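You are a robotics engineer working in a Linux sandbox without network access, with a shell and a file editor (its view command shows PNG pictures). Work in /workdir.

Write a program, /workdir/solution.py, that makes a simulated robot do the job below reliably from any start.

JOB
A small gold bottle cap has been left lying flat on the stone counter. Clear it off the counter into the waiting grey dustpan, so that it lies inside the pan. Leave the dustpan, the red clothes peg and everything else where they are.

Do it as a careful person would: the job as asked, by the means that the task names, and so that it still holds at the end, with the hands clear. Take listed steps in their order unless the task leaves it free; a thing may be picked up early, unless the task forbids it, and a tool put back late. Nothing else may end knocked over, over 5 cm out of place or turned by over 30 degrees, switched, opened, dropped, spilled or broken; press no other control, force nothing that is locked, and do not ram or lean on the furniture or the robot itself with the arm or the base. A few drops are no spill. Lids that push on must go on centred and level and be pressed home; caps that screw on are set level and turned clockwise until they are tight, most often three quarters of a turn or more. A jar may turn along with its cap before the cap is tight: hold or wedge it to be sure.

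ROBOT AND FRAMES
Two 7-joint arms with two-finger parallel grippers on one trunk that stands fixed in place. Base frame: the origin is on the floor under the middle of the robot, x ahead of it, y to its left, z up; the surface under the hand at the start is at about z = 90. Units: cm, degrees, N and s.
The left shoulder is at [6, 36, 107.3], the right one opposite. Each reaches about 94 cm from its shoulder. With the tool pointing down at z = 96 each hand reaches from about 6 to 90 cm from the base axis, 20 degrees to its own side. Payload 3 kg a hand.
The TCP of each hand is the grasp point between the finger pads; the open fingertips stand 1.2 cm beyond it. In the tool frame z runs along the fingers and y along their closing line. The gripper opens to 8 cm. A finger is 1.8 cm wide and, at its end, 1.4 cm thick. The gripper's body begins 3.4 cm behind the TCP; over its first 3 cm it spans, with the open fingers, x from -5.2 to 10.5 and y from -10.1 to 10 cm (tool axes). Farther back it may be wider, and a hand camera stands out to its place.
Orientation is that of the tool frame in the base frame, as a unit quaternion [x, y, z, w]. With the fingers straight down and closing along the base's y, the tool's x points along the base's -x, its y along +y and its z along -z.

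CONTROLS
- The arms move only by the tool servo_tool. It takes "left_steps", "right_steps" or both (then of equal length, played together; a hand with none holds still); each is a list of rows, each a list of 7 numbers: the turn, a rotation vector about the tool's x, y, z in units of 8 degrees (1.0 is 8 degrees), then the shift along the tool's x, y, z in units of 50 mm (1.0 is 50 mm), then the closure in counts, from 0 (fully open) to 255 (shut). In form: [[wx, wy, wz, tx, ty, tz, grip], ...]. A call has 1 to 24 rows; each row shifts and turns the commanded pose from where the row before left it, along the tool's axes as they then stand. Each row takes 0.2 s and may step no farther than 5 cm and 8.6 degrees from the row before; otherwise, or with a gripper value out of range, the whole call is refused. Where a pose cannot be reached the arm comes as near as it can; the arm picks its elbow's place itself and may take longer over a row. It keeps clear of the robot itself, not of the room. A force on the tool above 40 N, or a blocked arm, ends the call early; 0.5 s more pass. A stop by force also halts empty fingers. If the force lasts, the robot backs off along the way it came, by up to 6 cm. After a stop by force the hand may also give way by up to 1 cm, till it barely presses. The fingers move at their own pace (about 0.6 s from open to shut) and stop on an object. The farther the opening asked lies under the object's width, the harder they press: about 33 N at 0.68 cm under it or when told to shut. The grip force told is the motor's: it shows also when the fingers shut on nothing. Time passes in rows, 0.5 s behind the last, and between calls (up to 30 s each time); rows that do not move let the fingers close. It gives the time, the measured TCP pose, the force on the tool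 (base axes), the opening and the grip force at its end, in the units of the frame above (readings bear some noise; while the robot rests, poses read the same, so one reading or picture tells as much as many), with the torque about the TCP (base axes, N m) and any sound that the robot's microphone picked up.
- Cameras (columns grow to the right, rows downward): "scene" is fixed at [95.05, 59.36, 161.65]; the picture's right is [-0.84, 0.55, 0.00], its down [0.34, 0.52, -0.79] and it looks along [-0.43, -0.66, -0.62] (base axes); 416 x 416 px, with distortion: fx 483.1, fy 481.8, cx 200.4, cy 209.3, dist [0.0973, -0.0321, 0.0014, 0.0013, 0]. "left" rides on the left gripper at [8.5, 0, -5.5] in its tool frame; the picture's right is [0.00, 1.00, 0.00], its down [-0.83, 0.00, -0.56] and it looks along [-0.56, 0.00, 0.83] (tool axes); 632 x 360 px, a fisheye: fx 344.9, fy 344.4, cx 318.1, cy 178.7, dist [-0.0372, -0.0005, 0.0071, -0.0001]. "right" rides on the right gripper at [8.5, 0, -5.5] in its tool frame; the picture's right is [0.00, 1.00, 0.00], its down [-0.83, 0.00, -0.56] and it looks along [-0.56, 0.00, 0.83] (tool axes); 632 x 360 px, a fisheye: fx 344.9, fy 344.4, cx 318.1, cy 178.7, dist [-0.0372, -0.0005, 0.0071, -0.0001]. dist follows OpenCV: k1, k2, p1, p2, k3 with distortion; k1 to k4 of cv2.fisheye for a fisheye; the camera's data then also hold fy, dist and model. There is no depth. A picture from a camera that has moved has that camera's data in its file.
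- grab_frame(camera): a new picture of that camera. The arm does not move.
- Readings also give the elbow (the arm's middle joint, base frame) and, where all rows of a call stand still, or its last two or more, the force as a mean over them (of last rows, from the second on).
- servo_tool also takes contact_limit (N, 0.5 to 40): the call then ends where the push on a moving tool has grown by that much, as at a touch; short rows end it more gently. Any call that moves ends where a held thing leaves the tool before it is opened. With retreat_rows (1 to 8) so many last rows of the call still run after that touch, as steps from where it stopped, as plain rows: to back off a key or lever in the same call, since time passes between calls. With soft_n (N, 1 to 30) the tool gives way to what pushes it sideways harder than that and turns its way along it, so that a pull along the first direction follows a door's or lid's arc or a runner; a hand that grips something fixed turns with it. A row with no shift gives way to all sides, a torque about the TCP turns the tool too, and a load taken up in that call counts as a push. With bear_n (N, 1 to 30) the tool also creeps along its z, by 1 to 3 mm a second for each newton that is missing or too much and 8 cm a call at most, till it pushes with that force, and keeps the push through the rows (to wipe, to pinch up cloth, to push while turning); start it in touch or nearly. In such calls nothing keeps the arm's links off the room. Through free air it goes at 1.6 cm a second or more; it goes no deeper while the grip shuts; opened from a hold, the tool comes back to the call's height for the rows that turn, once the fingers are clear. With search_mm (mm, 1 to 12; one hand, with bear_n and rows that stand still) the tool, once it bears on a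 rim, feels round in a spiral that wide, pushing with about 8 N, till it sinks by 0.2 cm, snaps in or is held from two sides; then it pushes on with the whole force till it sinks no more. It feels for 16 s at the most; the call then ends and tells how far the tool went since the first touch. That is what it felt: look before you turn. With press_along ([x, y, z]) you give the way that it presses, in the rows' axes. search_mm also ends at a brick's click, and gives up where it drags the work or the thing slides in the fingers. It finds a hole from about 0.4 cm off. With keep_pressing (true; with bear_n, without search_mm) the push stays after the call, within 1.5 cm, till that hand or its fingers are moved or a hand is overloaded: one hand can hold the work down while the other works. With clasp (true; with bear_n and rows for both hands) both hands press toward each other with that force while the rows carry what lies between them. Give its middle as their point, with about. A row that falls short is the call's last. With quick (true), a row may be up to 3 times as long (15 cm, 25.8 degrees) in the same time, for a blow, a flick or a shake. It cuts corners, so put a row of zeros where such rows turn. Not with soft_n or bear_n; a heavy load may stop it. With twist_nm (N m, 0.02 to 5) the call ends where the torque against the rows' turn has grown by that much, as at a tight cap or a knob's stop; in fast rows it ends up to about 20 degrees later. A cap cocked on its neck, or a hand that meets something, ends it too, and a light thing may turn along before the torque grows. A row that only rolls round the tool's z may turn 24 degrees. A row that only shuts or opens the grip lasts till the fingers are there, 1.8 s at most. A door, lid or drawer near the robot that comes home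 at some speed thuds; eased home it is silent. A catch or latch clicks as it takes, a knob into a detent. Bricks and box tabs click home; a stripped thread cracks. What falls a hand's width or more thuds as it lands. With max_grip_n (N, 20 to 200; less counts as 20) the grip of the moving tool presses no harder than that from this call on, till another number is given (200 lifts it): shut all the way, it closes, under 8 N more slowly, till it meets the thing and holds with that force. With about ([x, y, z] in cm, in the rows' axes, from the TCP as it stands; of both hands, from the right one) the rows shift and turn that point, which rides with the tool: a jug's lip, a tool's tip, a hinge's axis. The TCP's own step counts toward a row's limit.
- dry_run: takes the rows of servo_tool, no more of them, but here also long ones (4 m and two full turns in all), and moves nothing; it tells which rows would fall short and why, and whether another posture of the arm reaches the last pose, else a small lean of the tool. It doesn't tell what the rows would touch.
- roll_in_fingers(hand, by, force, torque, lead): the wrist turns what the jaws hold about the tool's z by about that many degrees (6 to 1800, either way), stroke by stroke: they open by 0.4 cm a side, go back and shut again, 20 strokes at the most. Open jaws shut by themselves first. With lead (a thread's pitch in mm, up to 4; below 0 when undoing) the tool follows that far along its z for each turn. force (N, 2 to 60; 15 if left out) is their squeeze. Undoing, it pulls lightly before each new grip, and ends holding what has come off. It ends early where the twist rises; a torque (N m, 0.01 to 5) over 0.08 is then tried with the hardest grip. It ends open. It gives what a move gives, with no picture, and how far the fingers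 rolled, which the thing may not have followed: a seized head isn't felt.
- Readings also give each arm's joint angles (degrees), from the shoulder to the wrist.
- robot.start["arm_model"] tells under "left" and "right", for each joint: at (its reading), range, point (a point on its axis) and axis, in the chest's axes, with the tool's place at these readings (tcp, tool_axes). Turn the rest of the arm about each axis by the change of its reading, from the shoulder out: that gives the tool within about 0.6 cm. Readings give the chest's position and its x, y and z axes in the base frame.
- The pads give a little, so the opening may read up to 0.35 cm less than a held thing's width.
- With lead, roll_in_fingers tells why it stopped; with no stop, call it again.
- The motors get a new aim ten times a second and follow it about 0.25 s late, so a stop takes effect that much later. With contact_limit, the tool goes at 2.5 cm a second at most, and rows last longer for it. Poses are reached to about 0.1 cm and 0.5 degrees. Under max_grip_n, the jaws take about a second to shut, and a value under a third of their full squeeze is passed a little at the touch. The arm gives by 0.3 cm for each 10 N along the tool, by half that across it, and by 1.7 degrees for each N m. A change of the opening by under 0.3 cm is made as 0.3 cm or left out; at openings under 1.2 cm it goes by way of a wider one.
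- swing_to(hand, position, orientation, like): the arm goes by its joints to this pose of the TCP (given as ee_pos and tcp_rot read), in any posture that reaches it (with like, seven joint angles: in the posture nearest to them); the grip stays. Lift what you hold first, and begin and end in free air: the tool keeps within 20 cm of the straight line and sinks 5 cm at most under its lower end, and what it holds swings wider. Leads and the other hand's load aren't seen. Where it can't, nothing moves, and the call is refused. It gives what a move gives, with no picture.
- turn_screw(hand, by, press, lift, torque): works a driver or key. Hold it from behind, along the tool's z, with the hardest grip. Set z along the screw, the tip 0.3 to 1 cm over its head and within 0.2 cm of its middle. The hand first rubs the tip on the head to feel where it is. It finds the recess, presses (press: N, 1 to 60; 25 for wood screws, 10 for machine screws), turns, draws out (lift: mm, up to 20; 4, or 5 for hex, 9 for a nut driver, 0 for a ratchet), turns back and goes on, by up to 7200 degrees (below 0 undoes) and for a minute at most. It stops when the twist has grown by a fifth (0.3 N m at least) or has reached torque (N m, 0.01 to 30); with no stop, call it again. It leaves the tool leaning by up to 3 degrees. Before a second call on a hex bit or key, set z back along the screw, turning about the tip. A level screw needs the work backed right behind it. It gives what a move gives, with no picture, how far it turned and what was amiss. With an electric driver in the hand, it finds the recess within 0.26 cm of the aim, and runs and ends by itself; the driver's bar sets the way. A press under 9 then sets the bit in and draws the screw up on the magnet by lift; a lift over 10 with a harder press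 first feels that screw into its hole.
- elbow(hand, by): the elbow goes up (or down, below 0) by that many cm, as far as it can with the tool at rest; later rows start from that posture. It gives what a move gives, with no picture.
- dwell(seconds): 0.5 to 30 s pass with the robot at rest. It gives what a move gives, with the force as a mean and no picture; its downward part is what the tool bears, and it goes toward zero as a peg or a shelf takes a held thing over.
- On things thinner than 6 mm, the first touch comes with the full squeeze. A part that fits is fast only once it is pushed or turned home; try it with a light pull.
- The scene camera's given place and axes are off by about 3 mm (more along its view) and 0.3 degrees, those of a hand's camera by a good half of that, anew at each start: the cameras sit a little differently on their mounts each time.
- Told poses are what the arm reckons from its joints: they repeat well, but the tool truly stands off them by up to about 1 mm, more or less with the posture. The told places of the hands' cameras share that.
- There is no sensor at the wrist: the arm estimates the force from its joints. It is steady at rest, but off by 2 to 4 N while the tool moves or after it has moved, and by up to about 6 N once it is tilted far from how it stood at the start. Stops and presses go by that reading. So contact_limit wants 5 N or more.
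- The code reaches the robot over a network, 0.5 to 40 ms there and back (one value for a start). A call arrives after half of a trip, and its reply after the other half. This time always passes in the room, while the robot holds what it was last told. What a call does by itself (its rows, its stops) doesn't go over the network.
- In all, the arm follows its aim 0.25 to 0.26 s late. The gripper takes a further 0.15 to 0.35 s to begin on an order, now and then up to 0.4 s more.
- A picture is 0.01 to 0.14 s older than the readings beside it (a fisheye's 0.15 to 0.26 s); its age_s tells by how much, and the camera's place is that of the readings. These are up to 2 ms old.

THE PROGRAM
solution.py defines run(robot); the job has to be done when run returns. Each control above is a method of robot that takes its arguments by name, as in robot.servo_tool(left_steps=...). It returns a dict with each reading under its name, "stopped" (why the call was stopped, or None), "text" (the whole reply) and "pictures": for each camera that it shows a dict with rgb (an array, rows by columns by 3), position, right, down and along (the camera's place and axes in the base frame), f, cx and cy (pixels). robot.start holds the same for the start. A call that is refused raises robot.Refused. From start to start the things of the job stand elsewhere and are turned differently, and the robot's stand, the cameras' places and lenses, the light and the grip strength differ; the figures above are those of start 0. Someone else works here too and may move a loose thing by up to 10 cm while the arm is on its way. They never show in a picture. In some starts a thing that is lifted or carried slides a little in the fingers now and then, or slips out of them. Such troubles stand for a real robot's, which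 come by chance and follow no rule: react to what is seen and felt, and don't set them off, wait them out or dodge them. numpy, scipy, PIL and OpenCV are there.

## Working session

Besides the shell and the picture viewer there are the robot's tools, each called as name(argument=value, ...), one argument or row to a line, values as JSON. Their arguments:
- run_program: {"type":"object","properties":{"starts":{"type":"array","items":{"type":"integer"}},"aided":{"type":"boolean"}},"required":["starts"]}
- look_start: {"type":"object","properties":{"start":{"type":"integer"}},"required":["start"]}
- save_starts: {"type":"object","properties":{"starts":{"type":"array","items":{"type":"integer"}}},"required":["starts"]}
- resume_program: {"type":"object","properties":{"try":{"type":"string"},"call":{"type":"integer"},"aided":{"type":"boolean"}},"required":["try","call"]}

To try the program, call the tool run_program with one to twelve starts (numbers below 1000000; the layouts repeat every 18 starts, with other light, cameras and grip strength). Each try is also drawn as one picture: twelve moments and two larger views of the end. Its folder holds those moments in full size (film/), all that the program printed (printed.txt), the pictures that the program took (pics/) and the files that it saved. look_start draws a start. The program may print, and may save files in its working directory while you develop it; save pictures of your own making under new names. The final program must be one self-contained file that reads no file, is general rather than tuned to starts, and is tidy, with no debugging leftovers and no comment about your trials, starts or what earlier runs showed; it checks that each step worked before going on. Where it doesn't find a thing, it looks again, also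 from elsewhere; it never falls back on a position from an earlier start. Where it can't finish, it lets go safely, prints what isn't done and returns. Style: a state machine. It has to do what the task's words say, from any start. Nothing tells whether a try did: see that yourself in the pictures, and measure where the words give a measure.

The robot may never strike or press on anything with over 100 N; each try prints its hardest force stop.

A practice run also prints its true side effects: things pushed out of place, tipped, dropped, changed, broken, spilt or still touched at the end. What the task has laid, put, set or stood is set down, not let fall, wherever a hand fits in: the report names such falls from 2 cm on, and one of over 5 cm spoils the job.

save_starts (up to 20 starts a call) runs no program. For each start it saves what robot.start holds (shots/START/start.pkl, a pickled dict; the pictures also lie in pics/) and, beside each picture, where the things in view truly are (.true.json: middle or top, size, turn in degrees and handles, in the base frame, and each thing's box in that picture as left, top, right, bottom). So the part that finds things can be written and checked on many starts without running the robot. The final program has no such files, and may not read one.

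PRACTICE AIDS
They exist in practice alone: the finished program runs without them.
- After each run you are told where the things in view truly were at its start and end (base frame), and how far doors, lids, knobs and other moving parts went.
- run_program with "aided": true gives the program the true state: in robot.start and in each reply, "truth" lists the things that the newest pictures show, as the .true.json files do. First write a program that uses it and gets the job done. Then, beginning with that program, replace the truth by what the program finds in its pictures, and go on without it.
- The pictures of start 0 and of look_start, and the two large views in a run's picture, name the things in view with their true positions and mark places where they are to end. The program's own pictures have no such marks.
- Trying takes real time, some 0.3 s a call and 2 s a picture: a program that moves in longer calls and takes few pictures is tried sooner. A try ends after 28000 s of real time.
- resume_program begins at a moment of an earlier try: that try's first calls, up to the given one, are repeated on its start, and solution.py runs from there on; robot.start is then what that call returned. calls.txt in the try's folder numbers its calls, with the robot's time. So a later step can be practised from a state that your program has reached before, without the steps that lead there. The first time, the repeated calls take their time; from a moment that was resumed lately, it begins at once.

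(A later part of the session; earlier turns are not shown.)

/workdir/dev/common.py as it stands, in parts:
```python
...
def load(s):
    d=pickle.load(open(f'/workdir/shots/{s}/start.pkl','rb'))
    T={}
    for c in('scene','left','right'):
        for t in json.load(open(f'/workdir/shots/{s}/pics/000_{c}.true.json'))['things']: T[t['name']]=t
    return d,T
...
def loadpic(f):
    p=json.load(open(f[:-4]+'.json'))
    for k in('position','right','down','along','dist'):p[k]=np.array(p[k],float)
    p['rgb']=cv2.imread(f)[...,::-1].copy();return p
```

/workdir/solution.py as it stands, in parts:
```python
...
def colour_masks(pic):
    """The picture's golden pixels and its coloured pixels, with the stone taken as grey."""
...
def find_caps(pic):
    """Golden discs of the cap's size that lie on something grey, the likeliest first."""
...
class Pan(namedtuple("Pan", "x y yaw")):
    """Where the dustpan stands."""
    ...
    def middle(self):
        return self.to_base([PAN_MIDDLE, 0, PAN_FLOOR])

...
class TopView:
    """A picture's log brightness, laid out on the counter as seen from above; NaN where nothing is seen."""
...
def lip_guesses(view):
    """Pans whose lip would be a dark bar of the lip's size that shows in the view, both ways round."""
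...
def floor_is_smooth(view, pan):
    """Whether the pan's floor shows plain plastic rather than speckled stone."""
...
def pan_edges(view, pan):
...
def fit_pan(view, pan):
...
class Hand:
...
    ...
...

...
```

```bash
    """Points, in the pan's frame, on the lip's edges and on the rims that stand against the stone.

    Each has the direction toward its brighter side, the length that it stands for and the name of its edge.
    """
    eye_u, eye_v, _ = pan.to_local(view.eye)
    w = PAN_HALF_WIDTH
    lines = [("front", (PAN_FRONT, -w, 0.1), (PAN_FRONT, w, 0.1)),
             ("inner", (PAN_LIP, w - 1.5, PAN_LIP_TOP), (PAN_LIP, 1.5 - w, PAN_LIP_TOP))]
    if eye_u > PAN_BACK - 5:
        lines.append(("back", (PAN_BACK, w, PAN_WALL_TOP), (PAN_BACK, -w, PAN_WALL_TOP)))
    for side in (1, -1):
        v = side * w
        lip_end = (PAN_LIP, v, side_wall_top(PAN_LIP) if side * eye_v > w else PAN_LIP_TOP)
        flank = [("end", (PAN_FRONT, v, 0.2), lip_end)]
        if side * eye_v < w + 5:
            knee = (PAN_KNEE, v, PAN_WALL_TOP)
            flank += [("side", (PAN_LIP, v, side_wall_top(PAN_LIP)), knee),
                      ("side", knee, (PAN_BACK, v, PAN_WALL_TOP))]
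        lines += [(name, *ends[::side]) for name, *ends in flank]
    rows = []
    for name, start, end in lines:
        along = np.diff(view.flatten(pan.to_base([start, end])), axis=0)[0]
        normal = np.array([along[1], -along[0]]) / np.linalg.norm(along)
        length = np.linalg.norm(np.subtract(end, start))
        count = int(length / (0.3 if name == "end" else 0.7))
        rows += [(point, normal, length / count, name) for point in np.linspace(start, end, 2 * count + 1)[1::2]]
    return Edges(*map(np.array, zip(*rows)))


def edge_steps(view, pans, edges, gap):
    """The step in brightness across each edge point, for each row (x, y, yaw) of pans."""
    c, s = np.cos(np.radians(pans[:, 2:])), np.sin(np.radians(pans[:, 2:]))
    u, v, h = edges.points.T
    points = np.stack([pans[:, :1] + c * u - s * v, pans[:, 1:2] + s * u + c * v, 0 * c + COUNTER_Z + h], -1)
    xy = view.flatten(points)
    return view.sample(xy + gap * edges.normals) - view.sample(xy - gap * edges.normals)


def fit_pan(view, pan):
    """Slides and turns the pan's model onto the edges near a guess."""
    grid = np.array(list(product(range(-4, 5), repeat=3)))
    for step, gap in ((0.6, 0.7), (0.4, 0.5), (0.2, 0.4), (0.07, 0.3)):
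        lip = pan.to_base([PAN_LIP, 0, 0])[:2] + grid[:, :2] * step
        yaw = pan.yaw + grid[:, 2] * step * 2.5
        pans = np.column_stack([lip[:, 0] - PAN_LIP * np.cos(np.radians(yaw)),
                                lip[:, 1] - PAN_LIP * np.sin(np.radians(yaw)), yaw])
        scores = np.nansum(np.tanh(edge_steps(view, pans, pan_edges(view, pan), gap) / 0.5), axis=1)
        pan = Pan(*pans[np.argmax(scores - 1e-3 * np.abs(grid).sum(1))])
    return pan


def pan_support(view, pan, needs_lip):
    """The length of edge that bears the pan out; 0 if the edges deny it or do not pin it down."""
    edges = pan_edges(view, pan)
    steps = edge_steps(view, np.array([pan]), edges, 0.4)[0]
    clear = np.where(np.isin(edges.names, ("side", "back")), 0.12, 0.35)
    agreed = np.nan_to_num(np.clip(steps / clear, -1, 1)) * edges.lengths
    length = {name: agreed[edges.names == name].sum() for name in ("front", "inner", "back", "end", "side")}
    lengthwise = length["front"] + length["inner"] + max(length["back"], 0)
    crosswise = length["end"] + max(length["side"], 0)
    pinned = lengthwise > 6 and crosswise > 3 and agreed.sum() > 25
    lip_seen = min(length["front"], length["inner"]) > 9 and length["end"] > 2.5
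    plausible = agreed.sum() > 0.65 * edges.lengths[np.isfinite(steps)].sum()
    good = pinned and plausible and (lip_seen or not needs_lip) and floor_is_smooth(view, pan)
    return agreed.sum() if good else 0.0


PanFit = namedtuple("PanFit", "pan support")


def find_pan(pic, last_seen=None):
    """The pan in a picture, or None. Where it was last seen its rims will do; elsewhere its lip must show."""
    view = TopView(pic)
    if last_seen is not None:
        pan = fit_pan(view, last_seen)
        support = pan_support(view, pan, needs_lip=False)
        if support and np.linalg.norm(pan.middle() - last_seen.middle()) < 2:
            return PanFit(pan, support)
    pans = [fit_pan(view, guess) for guess in lip_guesses(view) if floor_is_smooth(view, guess)]
    fits = [PanFit(pan, pan_support(view, pan, needs_lip=True)) for pan in pans]
    return max((fit for fit in fits if fit.support), key=lambda fit: fit.support, default=None)


# ---------------------------------------------------------------- planning

class Pose(namedtuple("Pose", "x y z yaw lean")):
    """A pose of the TCP. At yaw 0 the camera looks along +x; lean tips the fingers the way that it looks."""

    def position(self):
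        return np.array(self[:3], float)

    def rotation(self):
        return Rotation.from_euler("ZY", [self.yaw, 180 - self.lean], degrees=True)

    def at(self, z):
        return self._replace(z=z)


Plan = namedtuple("Plan", "pose cost")


def shoulder(side):
    return SHOULDER * [1, SIDES[side], 1]


def bearing(side, xy):
    """The direction from a shoulder to a place."""
    dx, dy = np.subtract(xy[:2], shoulder(side)[:2])
    return np.degrees(np.arctan2(dy, dx))


def wrist_distance(side, tcps, fingers):
    """How far from its shoulder the wrist is, with the TCP at tcps and the fingers pointing as given."""
    offset = tcps - WRIST_BACK * fingers - shoulder(side)
    along = offset @ fingers
    across = np.linalg.norm(offset - along[:, None] * fingers, axis=1)
    return np.hypot(along, across - WRIST_ASIDE)


def clearance(tcps, rotation, obstacles):
    """The least distance between the gripper and the obstacle points, for each place of the TCP."""
    x, y, z = np.moveaxis(rotation.inv().apply(obstacles) - rotation.inv().apply(tcps)[:, None], -1, 0)
    gaps = []
    for low, high, span, end in TOOL_BOXES:
        excess = np.array([np.maximum(low - x, x - high), np.abs(y) - span, z - end])
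        gaps.append((np.linalg.norm(np.maximum(excess, 0), axis=0) + np.minimum(excess.max(0), 0)).min(1))
    return np.min(gaps, axis=0)


def plan_poses(side, spots, spot_costs, obstacles, leans, half_width, favoured_yaw=None):
    """Poses that set the fingertips on one of the spots, in reach and clear of obstacles, the best first."""
    heading = bearing(side, spots.mean(0))
    favoured_yaw = heading if favoured_yaw is None else favoured_yaw
    plans = []
    for twist, lean in product(range(TWIST_RANGE[0], TWIST_RANGE[1] + 1, 5), leans):
        yaw = heading - SIDES[side] * twist
        rotation = Pose(0, 0, 0, yaw, lean).rotation()
        fingers = rotation.apply([0, 0, 1])
        tcps = spots - FINGER_TIP * fingers + [0, 0, half_width * abs(np.sin(np.radians(lean)))]
        low = wrist_distance(side, tcps, fingers)
        high = wrist_distance(side, tcps * [1, 1, 0] + [0, 0, CARRY_Z], fingers)
        usable = (low > WRIST_RANGE[0]) & (np.maximum(low, high) < WRIST_RANGE[1])
        if not usable.any():
            continue
        gap = clearance(tcps[usable], rotation, obstacles)
        cramped = np.maximum(low - WRIST_RANGE[1] + 4, 0) + np.maximum(WRIST_RANGE[0] + 6 - low, 0)
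        costs = (spot_costs + 0.3 * cramped)[usable] + 4 * np.maximum(1.8 - gap, 0) + 0.3 * np.maximum(4 - gap, 0)
        costs = np.where(gap > 0.25, costs + 0.3 * abs(lean) + 0.006 * abs(yaw - favoured_yaw), np.inf)
        best = np.argmin(costs)
        if np.isfinite(costs[best]):
            plans.append(Plan(Pose(*tcps[usable][best], yaw, lean), costs[best]))
    return sorted(plans, key=lambda plan: plan.cost)


def plan_grasps(side, cap, surface_z, obstacles, favoured_yaw=None):
    spots = np.array([[*cap, surface_z]])
    return plan_poses(side, spots, np.zeros(1), obstacles, (0, -12, 12), FINGER_HALF_WIDTH, favoured_yaw)


def plan_placings(side, pan, favoured_yaw=None):
    local = np.array([(PAN_MIDDLE + du, v, PAN_FLOOR) for du in range(-4, 6) for v in range(-8, 9)])
    off_middle = np.hypot(local[:, 0] - PAN_MIDDLE, 0.7 * local[:, 1])
    spots = pan.to_base(local)
    return plan_poses(side, spots, 0.7 * off_middle, pan.crest(), (0, -12, 12, -24), CAP_RADIUS, favoured_yaw)


# ---------------------------------------------------------------- the hands

class Stopped(Exception):
    """A move did not end where it should."""


class Hand:
    """One arm with its gripper and its camera."""

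    def __init__(self, robot, side):
        self.robot, self.side = robot, side
        self.readings = robot.start
        self.grip = self.counts(self.opening())

    @staticmethod
    def counts(opening):
        return int(np.clip(round(255 * (1 - opening / FULL_OPENING)), 0, 255))

    def opening(self):
        return self.readings[self.side + "_opening"]

    def position(self):
        return np.array(self.readings[self.side + "_ee_pos"], float)

    def rotation(self):
        return Rotation.from_quat(self.readings[self.side + "_tcp_rot"])

    def pose(self):
        """The measured pose, with the yaw counted the way round that the wrist can turn."""
        axes, position = self.rotation().as_matrix(), self.position()
        yaw = np.degrees(np.arctan2(-axes[0, 1], axes[1, 1]))
        middle = bearing(self.side, position) - SIDES[self.side] * np.mean(TWIST_RANGE)
        lean = np.degrees(np.arctan2(-axes[2, 0], -axes[2, 2]))
        return Pose(*position, middle + (yaw - middle + 180) % 360 - 180, lean)

    def holds_cap(self):
        return self.grip == 255 and abs(self.opening() - 2 * CAP_RADIUS) < 0.9

    def servo(self, rows, **options):
        self.readings = self.robot.servo_tool(**{self.side + "_steps": rows}, **options)
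        return self.readings["stopped"]

    def rows_through(self, poses):
        position, rotation, rows = self.position(), self.rotation(), []
        for pose in poses:
            turn = (rotation.inv() * pose.rotation()).as_rotvec(degrees=True) / 8
            shift = rotation.inv().apply(pose.position() - position) / 5
            rows.append([*turn.tolist(), *shift.tolist(), self.grip])
            position, rotation = pose.position(), pose.rotation()
        return rows

    def can_follow(self, *poses):
        """Whether the arm can go through the poses in straight lines."""
        corners = [self.pose(), *poses]
        path = [Pose(*row) for a, b in zip(corners, corners[1:]) for row in np.linspace(a, b, 5)[1:]]
        reply = self.robot.dry_run(**{self.side + "_steps": self.rows_through(path)})
        return "fall short" not in reply["text"]

    def move(self, goal, step=4.0):
        """Goes to a pose in a straight line, by at most step a row, easing in and out."""
        start, change = np.array(self.pose()), np.subtract(goal, self.pose())
        strides = max(np.linalg.norm(change[:3]) / step, np.linalg.norm(change[3:]) / 7.5, 1)
        calls = int(np.ceil(strides / 22))
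        count = int(np.ceil(strides / calls)) + 2
        pace = np.minimum(np.minimum(np.arange(count) + 1, count - np.arange(count)), 3)
        for call in range(calls):
            shares = (call + np.cumsum(pace) / pace.sum()) / calls
            stop = self.servo(self.rows_through([Pose(*(start + share * change)) for share in shares]))
            if stop:
                raise Stopped(stop)
        miss = np.subtract(goal, self.pose())
        if np.linalg.norm(miss[:3]) > 0.6 or np.linalg.norm(miss[3:]) > 3:
            raise Stopped(f"the {self.side} hand fell short")

    def move_to_height(self, z, step=3.0):
        if abs(self.position()[2] - z) > 0.5:
            self.move(self.pose().at(z), step)

    def vertical_rows(self, distance, count):
        shift = self.rotation().inv().apply([0, 0, distance / count]) / 5
        return [[0, 0, 0, *shift.tolist(), self.grip]] * count

    def feel_down(self, expected_z):
        """Sinks gently until something is touched; gives how far above expected_z, or None without a touch."""
        last = np.inf
        for _ in range(4):
            depth = self.position()[2] - expected_z + 0.8
            count = int(np.clip(np.ceil(depth / 0.18), 1, 24))
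            if not self.servo(self.vertical_rows(-depth, count), contact_limit=TOUCH_FORCE):
                return None
            early = self.position()[2] - expected_z
            if early < 0.25 or last - early < 0.1:
                break
            last = early
        return early

    def ease_off(self):
        self.servo(self.vertical_rows(TOUCH_GAP, 1))

    def set_opening(self, opening):
        self.grip = self.counts(opening)
        self.servo([[0, 0, 0, 0, 0, 0, self.grip]] * 2, max_grip_n=GRIP_FORCE)

    def mask(self, pic, corners):
        return outline_mask(pic, self.position() + self.rotation().apply(corners))

    def jaw_mask(self, pic):
        """The pixels of the place between the pads where a held cap is."""
        return self.mask(pic, list(product((-2, 2), (-1.9, 1.9), (0.3, 1.9))))

    def with_fingers_marked(self, pic):
        """This hand's picture, with a mask of what the fingers and a held cap hide."""
        hidden = self.jaw_mask(pic) if self.holds_cap() else False
        for sign in (-1, 1):
            profile = ((-0.3, 1.6), (1.8, 1.6), (-0.3, -3.0), (4.4, -1.2), (4.4, -3.0))
            corners = [(x, sign * (self.opening() / 2 + y), z) for x in (-1.3, 1.3) for y, z in profile]
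            hidden = hidden | self.mask(pic, corners)
        return {**pic, "hidden": hidden}

    def look(self):
        return self.with_fingers_marked(self.robot.grab_frame(camera=self.side)["pictures"][self.side])

    def sees_cap_in_jaws(self, pic):
        return colour_masks(pic)[0][self.jaw_mask(pic)].mean() > 0.1

    def station(self, x, y, yaw):
        """The pose at a place that is given for the left hand."""
        return Pose(x, SIDES[self.side] * y, TRAVEL_Z, SIDES[self.side] * yaw, 0)

    def travel(self, goal):
        """Goes to a pose without coming lower on the way than the goal is, or than is safe."""
        if self.position()[2] < CARRY_Z - 0.5:
            self.move_to_height(CARRY_Z)
        self.move(goal, step=3.0 if self.holds_cap() else 4.0)

    def park(self):
        parking = self.station(*PARKING)
        if np.linalg.norm(self.position() - parking.position()) > 2:
            self.travel(parking)

    def viewpoint(self, xy, back):
        """A pose from which the camera looks outward onto a place that lies about back ahead of the TCP."""
        yaw = bearing(self.side, xy)
        distance = np.clip(np.linalg.norm(xy[:2] - shoulder(self.side)[:2]) - back, 36, 72)
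        x, y = shoulder(self.side)[:2] + distance * np.array([np.cos(np.radians(yaw)), np.sin(np.radians(yaw))])
        return Pose(x, y, TRAVEL_Z, yaw, 0)


# ---------------------------------------------------------------- the job

class Job:
    """The state machine: each state is a method that returns the next state, or None at the end."""

    def __init__(self, robot):
        self.robot = robot
        self.hands = {side: Hand(robot, side) for side in SIDES}
        self.hand = self.hands["right"]
        self.cap = self.pan = self.grasp_pose = self.placing = None
        self.false_caps = []
        self.grasps = 0
        self.done = False
        self.trouble = "it took too many tries"

    def run(self):
        state = self.begin
        for _ in range(MAX_STEPS):
            try:
                state = state()
            except (Stopped, self.robot.Refused) as stop:
                print(f"{state.__name__} was cut short: {stop}")
                state = self.recover
            if state is None:
                break
        if self.done:
            print("Done: the cap lies in the dustpan.")
            return
        try:
            if self.hand.holds_cap():
                self.put_back()
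            self.hand.move_to_height(TRAVEL_Z)
        except (Stopped, self.robot.Refused) as stop:
            print(f"The hand could not be cleared away: {stop}")
        print(f"Not done: the cap is not known to lie in the dustpan, because {self.trouble}.")

    # ---- helpers

    def use(self, side):
        """Makes one hand the working hand and parks the other."""
        for hand in self.hands.values():
            if hand.side != side:
                hand.park()
        self.hand = self.hands[side]

    def scene_picture(self):
        return self.robot.grab_frame(camera="scene")["pictures"]["scene"]

    def spot_cap(self, *pics):
        """Takes the cap's place from the first picture that shows it."""
        for pic in pics:
            for sighting in find_caps(pic):
                doubted = any(np.linalg.norm(sighting.xy - xy) < 3 for xy in self.false_caps)
                if not doubted or (sighting.misfit < 0.2 and "hidden" in pic):
                    self.cap = sighting.xy
                    return True
        return False

    def spot_pan(self, *pics):
        """Takes the pan's place from the first picture that shows it."""
        for pic in pics:
            fit = find_pan(pic, self.pan)
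            if fit:
                self.pan = fit.pan
                return True
        return False

    def tour(self, sides):
        """Gives pictures from one lookout after another."""
        for place, side in product(LOOKOUTS, sides):
            self.use(side)
            lookout = self.hand.station(*place)
            if self.hand.can_follow(lookout):
                self.hand.travel(lookout)
                yield self.hand.look(), self.scene_picture()

    def first_feasible(self, plans):
        """The first of the planned poses that the working hand can come down to from above."""
        for plan in plans[:12]:
            if self.hand.can_follow(plan.pose.at(CARRY_Z), plan.pose):
                return plan.pose
        return None

    def set_cap_down(self, pose):
        """Lowers the cap from above the pose and lets go once it touches; False if it met something higher."""
        self.hand.move(pose.at(pose.z + APPROACH), step=1.5)
        early = self.hand.feel_down(pose.z + TOUCH_GAP)
        landed = early is not None and early < 1.8
        if landed:
            self.hand.ease_off()
            self.hand.set_opening(OPENING)
        self.hand.move_to_height(CARRY_Z, step=2.0)
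        return landed

    # ---- states

    def begin(self):
        """Takes in the first pictures and brings both hands down to where they can move freely."""
        pics = self.robot.start["pictures"]
        pics = [pics["scene"]] + [hand.with_fingers_marked(pics[side]) for side, hand in self.hands.items()]
        found = [self.spot_cap(*pics), self.spot_pan(*pics)]
        for hand in self.hands.values():
            hand.move_to_height(TRAVEL_Z)
        return self.choose_hand if all(found) else self.search

    def search(self):
        """Looks for the cap and the pan afresh: from here, then from one lookout after another."""
        self.hand.move_to_height(TRAVEL_Z)
        pics = self.hand.look(), self.scene_picture()
        cap_seen, pan_seen = self.spot_cap(*pics), self.spot_pan(*pics)
        lookouts = self.tour(sorted(SIDES, key=lambda side: side != self.hand.side))
        while not (cap_seen and pan_seen):
            pics = next(lookouts, None)
            if pics is None:
                self.trouble = f"the {'dustpan' if cap_seen else 'cap'} was not found"
                return None
            cap_seen, pan_seen = self.spot_cap(*pics) or cap_seen, self.spot_pan(*pics) or pan_seen
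        return self.check if self.pan.holds(self.cap) else self.choose_hand

    def choose_hand(self):
        """Picks the hand that reaches both the cap and the pan more easily."""
        options = []
        for side in SIDES:
            grasps = plan_grasps(side, self.cap, self.pan.surface_z(self.cap), self.pan.crest())
            placings = plan_placings(side, self.pan)
            if grasps and placings:
                options.append((grasps[0].cost + placings[0].cost, side, grasps, placings[0].pose))
        for _, side, grasps, placing in sorted(options, key=lambda option: option[0]):
            self.use(side)
            if self.first_feasible(grasps):
                self.placing = placing
                return self.aim
        self.trouble = "neither hand can both take the cap and reach into the dustpan"
        return None

    def aim(self):
        """Looks at the cap and what lies round it from close by, and plans the grasp."""
        hand, expected = self.hand, self.cap
        hand.travel(hand.viewpoint(expected, back=0).at(AIM_Z))
        pic = hand.look()
        if not self.spot_cap(pic):
            self.false_caps.append(expected)
            return self.search
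        if not self.spot_pan(pic):
            self.spot_pan(self.scene_picture())
        if self.pan.holds(self.cap):
            return self.check
        if np.linalg.norm(self.cap - expected) > 3:
            return self.choose_hand
        obstacles = np.vstack([self.pan.crest(), neighbours(pic, self.cap)])
        grasps = plan_grasps(hand.side, self.cap, self.pan.surface_z(self.cap), obstacles, self.placing.yaw)
        self.grasp_pose = self.first_feasible(grasps)
        if self.grasp_pose is None:
            self.trouble = "there is no room for the fingers round the cap"
            return None
        return self.grasp

    def grasp(self):
        """Comes down round the cap, feels for the surface, shuts the fingers and lifts."""
        hand, pose, planned = self.hand, self.grasp_pose, self.cap
        self.grasps += 1
        if self.grasps > MAX_GRASPS:
            self.trouble = "the fingers could not keep hold of it"
            return None
        hand.grip = hand.counts(OPENING)
        hand.move(pose.at(CARRY_Z))
        hand.move(pose.at(pose.z + APPROACH), step=2.0)
        if not self.spot_cap(hand.look()) or np.linalg.norm(self.cap - planned) > 1.0:
            return self.aim
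        early = hand.feel_down(pose.z)
        if early is None or early > 0.5 or not hand.sees_cap_in_jaws(hand.look()):
            return self.aim
        hand.ease_off()
        hand.set_opening(0)
        if not hand.holds_cap():
            hand.set_opening(OPENING)
            return self.aim
        hand.move_to_height(CARRY_Z, step=1.5)
        return self.carry

    def carry(self):
        """Brings the cap over the pan and makes sure that the pan is there."""
        hand = self.hand
        if not hand.holds_cap():
            return self.recover
        pose = self.first_feasible(plan_placings(hand.side, self.pan, hand.pose().yaw))
        if pose is None:
            self.trouble = "the dustpan is out of reach"
            return self.put_back
        hand.travel(pose.at(CARRY_Z))
        spot = self.pan.to_local(pose.position())
        if not self.spot_pan(hand.look()):
            return self.find_pan_again
        x, y, _ = self.pan.to_base(spot)
        if np.hypot(x - pose.x, y - pose.y) > 0.8:
            return self.carry
        self.placing = pose
        return self.place

    def find_pan_again(self):
        """Looks for the pan from higher up, with the cap in hand."""
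        self.hand.travel(self.hand.viewpoint(self.pan.middle(), back=4))
        if self.spot_pan(self.hand.look(), self.scene_picture()):
            return self.carry
        if any(self.spot_pan(*pics) for pics in self.tour([self.hand.side])):
            return self.carry
        self.trouble = "the dustpan was not found"
        return None

    def place(self):
        """Sets the cap down on the pan's floor."""
        if not self.hand.holds_cap():
            return self.recover
        return self.check if self.set_cap_down(self.placing) else self.carry

    def check(self):
        """Draws the hand back and sees whether the cap lies in the pan."""
        self.hand.travel(self.hand.viewpoint(self.pan.middle(), back=4))
        pic = self.hand.look()
        if not (self.spot_cap(pic) and self.spot_pan(pic)):
            pics = pic, self.scene_picture()
            if not (self.spot_cap(*pics) and self.spot_pan(*pics)):
                return self.search
        self.done = self.pan.holds(self.cap)
        return None if self.done else self.choose_hand

    def put_back(self):
        """Sets the cap down where it was taken from."""
        self.hand.travel(self.grasp_pose.at(CARRY_Z))
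        return self.search if self.set_cap_down(self.grasp_pose) else None

    def recover(self):
        """After a slip or a stop: goes on if the cap is still held, else opens the hand and looks for it."""
        hand = self.hand
        hand.readings = self.robot.dwell(seconds=1.0)
        if hand.holds_cap():
            hand.move_to_height(CARRY_Z)
            return self.carry
        hand.set_opening(OPENING)
        return self.search


def run(robot):
    Job(robot).run()
E
cd dev; cat > eval2.py <<'E'
import sys;sys.path.insert(0,'/workdir')
from common import load
import numpy as np,time
from solution import *
class R: pass
errs=[];tt=[]
for s in range(78):
    d,T=load(s);P=T['dustpan'];r=R();r.start=d
    tp=Pan(*P['centre'][:2],P['yaw']);got=[];caps=[]
    for c,p in d['pictures'].items():
        if c!='scene':p=Hand(r,c).with_fingers_marked(p)
        t=time.time();f=find_pan(p);tt.append(time.time()-t)
        cs=find_caps(p)
        for x in cs:
            if np.linalg.norm(x.xy-T['crown cap']['centre'][:2])>2.2:print('FALSE CAP',s,c,x)
            else:caps.append(c)
        if f:
            e=tp.to_local(f.pan.middle())-[PAN_MIDDLE,0,PAN_FLOOR];a=(f.pan.yaw-tp.yaw+180)%360-180
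            got.append(c);errs.append((c=='scene',e[0],e[1],a,f.support))
            if np.hypot(e[0],e[1])>1.5 or abs(a)>2.5:print('BAD',s,c,e,a,f.support)
    if len(got)<2 or 'scene' not in got or not caps:print(s,got,caps)
errs=np.array(errs)
for k in(1,0):
    e=errs[errs[:,0]==k,1:];print(len(e),e.mean(0).round(2),e.std(0).round(2),np.abs(e).max(0).round(2))
print(np.mean(tt),np.max(tt))
E
python3 eval2.py &
cat > eval3.py <<'E'
import sys;sys.path.insert(0,'/workdir')
from common import load
import numpy as np,time
from solution import *
for s in range(18):
    d,T=load(s);P=T['dustpan'];pan=Pan(*P['centre'][:2],P['yaw']);cap=np.array(T['crown cap']['centre'][:2])
    o=f'{s:2d} '
    t=time.time()
    for side in SIDES:
        g=plan_grasps(side,cap,90,pan.crest());p=plan_placings(side,pan)
        o+=f' | {side} g={g[0].cost if g else -1:.1f} '
        if p:
            q=p[0].pose;l=pan.to_local(q.position())
            o+=f'p={p[0].cost:.1f} uv=({l[0]:.1f},{l[1]:.1f}) yaw={q.yaw:.0f} rel={(q.yaw-pan.yaw+180)%360-180:.0f} lean={q.lean} gap={clearance(q.position()[None],q.rotation(),pan.crest())[0]:.1f}'
    print(o,f'{time.time()-t:.1f}s')
E
python3 eval3.py; wait
```

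```text
 0  | left g=0.0 p=2.3 uv=(5.3,0.0) yaw=-172 rel=-179 lean=0 gap=1.9 | right g=0.0  0.4s
 1  | left g=0.0 p=1.1 uv=(4.2,-0.0) yaw=-54 rel=180 lean=0 gap=1.7 | right g=0.1 p=1.9 uv=(4.2,-0.0) yaw=-55 rel=179 lean=0 gap=1.6 0.8s
 2  | left g=0.0 p=9.3 uv=(9.5,4.0) yaw=-77 rel=-171 lean=12 gap=1.9 | right g=0.0 p=10.9 uv=(9.3,4.2) yaw=183 rel=89 lean=-12 gap=1.6 0.2s
 3  | left g=0.0 p=2.4 uv=(5.3,0.0) yaw=-167 rel=-178 lean=0 gap=1.7 | right g=0.0 p=8.1 uv=(6.0,0.0) yaw=189 rel=178 lean=-12 gap=1.7 0.5s
 4  | left g=0.0 p=1.5 uv=(4.3,-0.0) yaw=2 rel=180 lean=0 gap=1.7 | right g=0.0 p=1.6 uv=(5.3,-0.0) yaw=0 rel=178 lean=0 gap=1.8 0.8s
 5  | left g=0.0 p=2.2 uv=(5.3,0.0) yaw=-74 rel=-178 lean=0 gap=1.8 | right g=0.0 p=2.8 uv=(5.3,0.0) yaw=-73 rel=-177 lean=0 gap=1.6 0.3s
 6  | left g=0.3 p=1.4 uv=(5.3,0.0) yaw=-41 rel=-179 lean=0 gap=1.8 | right g=0.0 p=2.1 uv=(5.3,0.0) yaw=-44 rel=178 lean=0 gap=1.7 0.7s
 7  | left g=0.0 p=2.1 uv=(5.3,0.0) yaw=-43 rel=179 lean=0 gap=1.8 | right g=0.0 p=2.2 uv=(5.3,0.0) yaw=-43 rel=179 lean=0 gap=1.8 0.4s
 8  | left g=0.0 p=5.1 uv=(9.2,-1.0) yaw=-34 rel=159 lean=0 gap=1.9 | right g=0.0 p=1.6 uv=(5.2,0.0) yaw=-14 rel=179 lean=0 gap=1.8 0.3s
 9  | left g=0.0 p=2.4 uv=(5.2,0.0) yaw=-175 rel=-178 lean=0 gap=1.8 | right g=0.2 p=2.5 uv=(5.2,0.0) yaw=185 rel=-178 lean=0 gap=1.8 0.4s
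10  | left g=0.0 p=1.2 uv=(4.2,0.0) yaw=31 rel=-180 lean=0 gap=1.7 | right g=0.0 p=7.1 uv=(7.5,0.0) yaw=34 rel=-177 lean=12 gap=2.5 0.2s
11  | left g=0.5 p=4.0 uv=(8.2,0.0) yaw=46 rel=153 lean=0 gap=1.8 | right g=0.0 p=1.9 uv=(5.3,-0.0) yaw=71 rel=178 lean=0 gap=1.7 0.5s
12  | left g=0.0 p=1.6 uv=(4.3,-0.0) yaw=-137 rel=-180 lean=0 gap=1.7 | right g=0.0 p=4.1 uv=(5.3,-0.0) yaw=217 rel=174 lean=0 gap=1.4 0.4s
13  | left g=0.0 p=1.7 uv=(5.3,0.0) yaw=-45 rel=-180 lean=0 gap=1.9 | right g=1.6 p=1.6 uv=(4.3,0.0) yaw=-45 rel=-180 lean=0 gap=1.7 0.5s
14  | left g=0.0 p=6.7 uv=(9.2,-4.0) yaw=-172 rel=-92 lean=0 gap=1.7 | right g=0.0 p=1.7 uv=(4.2,0.0) yaw=101 rel=-179 lean=0 gap=1.7 0.3s
15  | left g=0.0 p=1.0 uv=(4.3,0.0) yaw=-43 rel=180 lean=0 gap=1.7 | right g=0.0 p=1.3 uv=(4.3,0.0) yaw=-43 rel=180 lean=0 gap=1.7 0.4s
16  | left g=0.1 p=2.4 uv=(5.3,-0.0) yaw=-193 rel=-178 lean=0 gap=1.8 | right g=0.4 p=1.8 uv=(4.2,-0.0) yaw=165 rel=-180 lean=0 gap=1.7 0.5s
17  | left g=0.0 p=1.7 uv=(5.3,-0.0) yaw=18 rel=-178 lean=0 gap=1.8 | right g=0.0 p=7.4 uv=(7.5,1.0) yaw=27 rel=-169 lean=12 gap=1.8 0.3s
3 ['left'] ['scene', 'left']
FALSE CAP 13 scene Sighting(xy=array([53.78111731, 43.57046484]), misfit=np.float64(0.762629427215014))
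20 ['scene'] ['scene', 'right', 'left']
FALSE CAP 24 scene Sighting(xy=array([60.20212336, 41.78593359]), misfit=np.float64(0.5548255180921878))
BAD 25 scene [1.18139606e+00 1.17890435e+00 5.66213743e-15] -0.32499999999998863 71.16787091163602
28 ['right', 'left'] ['scene', 'left']
37 ['scene'] ['scene']
38 ['scene'] ['scene', 'right', 'left']
BAD 41 left [2.24223700e-01 1.27192587e+00 5.66213743e-15] -3.3000000000000114 62.28695701757012
74 ['scene'] ['scene', 'right', 'left']
75 ['right', 'left'] ['scene', 'left']
75 [-5.000e-02  3.000e-02 -9.000e-02  7.899e+01] [ 0.49  0.45  0.55 12.2 ] [  1.18   1.35   1.5  108.85]
127 [ 1.00e-02  7.00e-02 -1.70e-01  7.55e+01] [ 0.37  0.39  0.83 15.43] [  1.31   1.27   3.3  112.24]
0.49689102478516406 1.1956894397735596
```

```bash
cd /workdir/dev; cat > dbg.py <<'E'
import sys;sys.path.insert(0,'/workdir')
from common import load
import numpy as np
from solution import *
class R: pass
def explain(view,pan):
    e=pan_edges(view,pan);st=edge_steps(view,np.array([pan]),e,.4)[0]
    return ' '.join(f"{n}:{e.lengths[(e.names==n)&np.isfinite(st)].sum():.0f}cm/{np.nanmedian(st[e.names==n]):.2f}" for n in sorted(set(e.names)))+f' smooth={floor_is_smooth(view,pan)} sup={pan_support(view,pan,True):.0f}/{pan_support(view,pan,False):.0f}'
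if __name__=='__main__':
  for s,c in[(3,'scene'),(75,'scene'),(3,'right'),(41,'left')]:
    d,T=load(s);P=T['dustpan'];r=R();r.start=d;p=d['pictures'][c]
    if c!='scene':p=Hand(r,c).with_fingers_marked(p)
    v=TopView(p);tp=Pan(*P['centre'][:2],P['yaw']);print(s,c,tp)
    print(' true-init',np.round(fit_pan(v,tp),1),explain(v,fit_pan(v,tp)))
    for g in lip_guesses(v):
        if np.linalg.norm(g.middle()-tp.middle())<8: print('  ',np.round(g,1),np.round(fit_pan(v,g),1),explain(v,fit_pan(v,g)))
E
python3 dbg.py 2>/dev/null; cd ..; python3 - <<'E'
import sys;sys.path.insert(0,'dev')
from common import *
from solution import *
from scipy.spatial.transform import Rotation
class R:pass
out=[]
for n,o in(('000_right',8),('011_right',5.19),('024_right',3.04),('032_right',4.84)):
    p=loadpic(f'runs/002_start1/pics/{n}.png')
    # tool pose from the camera pose
    y=p['right'];x=-0.8268*p['down']-0.5624*p['along'];z=np.cross(x,y);M=np.array([x,y,z]).T
    r=R();r.start={'right_opening':o,'right_ee_pos':p['position']-M@[8.5,0,-5.5],'right_tcp_rot':Rotation.from_matrix(M).as_quat()}
    h=Hand(r,'right')
    if o<4:h.grip=255
    q=h.with_fingers_marked(p);im=p['rgb'].copy();im[q['hidden'],2]=255;out.append(im)
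    print(n,find_caps(q),find_pan(q,Pan(60.6,-3,126)),colour_masks(q)[0][h.jaw_mask(q)].mean())
cv2.imwrite('/tmp/r.png',np.vstack([np.hstack(out[:2]),np.hstack(out[2:])])[...,::-1])
E
```

```text
3 scene Pan(x=68.6, y=7.8, yaw=11.0)
 true-init [69.1  8.5 10. ] back:24cm/-0.16 end:8cm/0.39 front:23cm/0.84 inner:21cm/0.63 side:17cm/0.24 smooth=True sup=0/0
   [69.3  6.8 12. ] [69.2  8.4 10.4] back:24cm/-0.16 end:9cm/0.43 front:23cm/0.85 inner:21cm/0.60 side:17cm/0.19 smooth=True sup=0/0
   [69.3  4.4  4. ] [69.2  7.9 11.3] back:24cm/-0.17 end:9cm/0.51 front:23cm/0.86 inner:21cm/0.62 side:17cm/0.04 smooth=True sup=0/0
   [ 70.4  10.6 -68. ] [ 70.8  10.7 -66. ] end:9cm/0.32 front:24cm/0.28 inner:21cm/0.06 side:17cm/0.01 smooth=True sup=0/0
75 scene Pan(x=68.6, y=7.8, yaw=11.0)
 true-init [68.8  8.5 10.3] back:24cm/-0.11 end:5cm/0.48 front:19cm/0.89 inner:21cm/0.60 side:17cm/0.29 smooth=True sup=0/0
   [69.3  4.3 12. ] [69.9  2.8 11.5] back:24cm/-0.05 end:9cm/0.07 front:24cm/0.85 inner:21cm/0.66 side:17cm/0.01 smooth=True sup=0/0
   [68.7  7.7 20. ] [68.8  8.5 10.4] back:24cm/-0.11 end:5cm/0.49 front:19cm/0.90 inner:21cm/0.60 side:17cm/0.28 smooth=True sup=0/0
   [ 69.7   9.8 -68. ] [ 70.2  10.6 -65.2] end:9cm/0.27 front:24cm/0.33 inner:21cm/0.07 side:17cm/0.03 smooth=True sup=0/0
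   [70.   2.1 -8. ] [69.4  2.4  4.7] back:24cm/-0.03 end:9cm/0.01 front:24cm/0.25 inner:21cm/0.19 side:17cm/0.00 smooth=True sup=0/0
3 right Pan(x=68.6, y=7.8, yaw=11.0)
 true-init [68.2  6.9 11.5] end:9cm/0.46 front:4cm/0.57 inner:6cm/0.63 side:17cm/0.29 smooth=True sup=0/37
   [  79.7    9.5 -168. ] [  79.5    9.7 -168.8] back:1cm/0.01 end:9cm/0.12 front:24cm/0.11 inner:21cm/0.23 side:17cm/0.02 smooth=True sup=0/0
   [  78.9    4.  -156. ] [  82.1    1.6 -160. ] back:7cm/0.04 end:9cm/0.27 front:24cm/0.09 inner:21cm/0.02 side:28cm/0.01 smooth=True sup=0/0
   [  77.   12. -176.] [  79.2   11.2 -168.8] back:3cm/0.01 end:9cm/0.04 front:24cm/0.10 inner:21cm/0.24 side:17cm/0.05 smooth=True sup=0/0
41 left Pan(x=74.1, y=-6.1, yaw=104.0)
 true-init [ 73.6  -5.9 104.5] back:6cm/-0.10 end:9cm/0.41 front:24cm/0.79 inner:21cm/0.68 side:17cm/0.07 smooth=True sup=59/59
   [ 74.2  -6.  104. ] [ 73.6  -6.  104.5] back:6cm/-0.11 end:9cm/0.40 front:24cm/0.80 inner:21cm/0.68 side:17cm/0.06 smooth=True sup=59/59
   [73.6 -6.2 80. ] [72.3 -5.7 92.7] back:1cm/0.02 end:9cm/0.02 front:24cm/0.09 inner:21cm/0.05 side:17cm/0.17 smooth=True sup=0/0
   [65.7 -7.9 88. ] [ 72.6  -6.2 100.7] back:4cm/0.05 end:9cm/0.28 front:24cm/0.58 inner:21cm/0.50 side:17cm/0.22 smooth=True sup=62/62
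000_right [] PanFit(pan=Pan(x=np.float64(60.682059722052294), y=np.float64(-3.371845520942073), yaw=np.float64(125.675)), support=np.float64(74.36118631977564)) 0.0
011_right [Sighting(xy=array([ 35.76338763, -15.60875493]), misfit=np.float64(0.14319181456166552))] None 0.3029348784481673
024_right [] None 0.3752991560649956
032_right [Sighting(xy=array([57.56760965,  0.98842179]), misfit=np.float64(0.06366033192628018))] None 0.0
```

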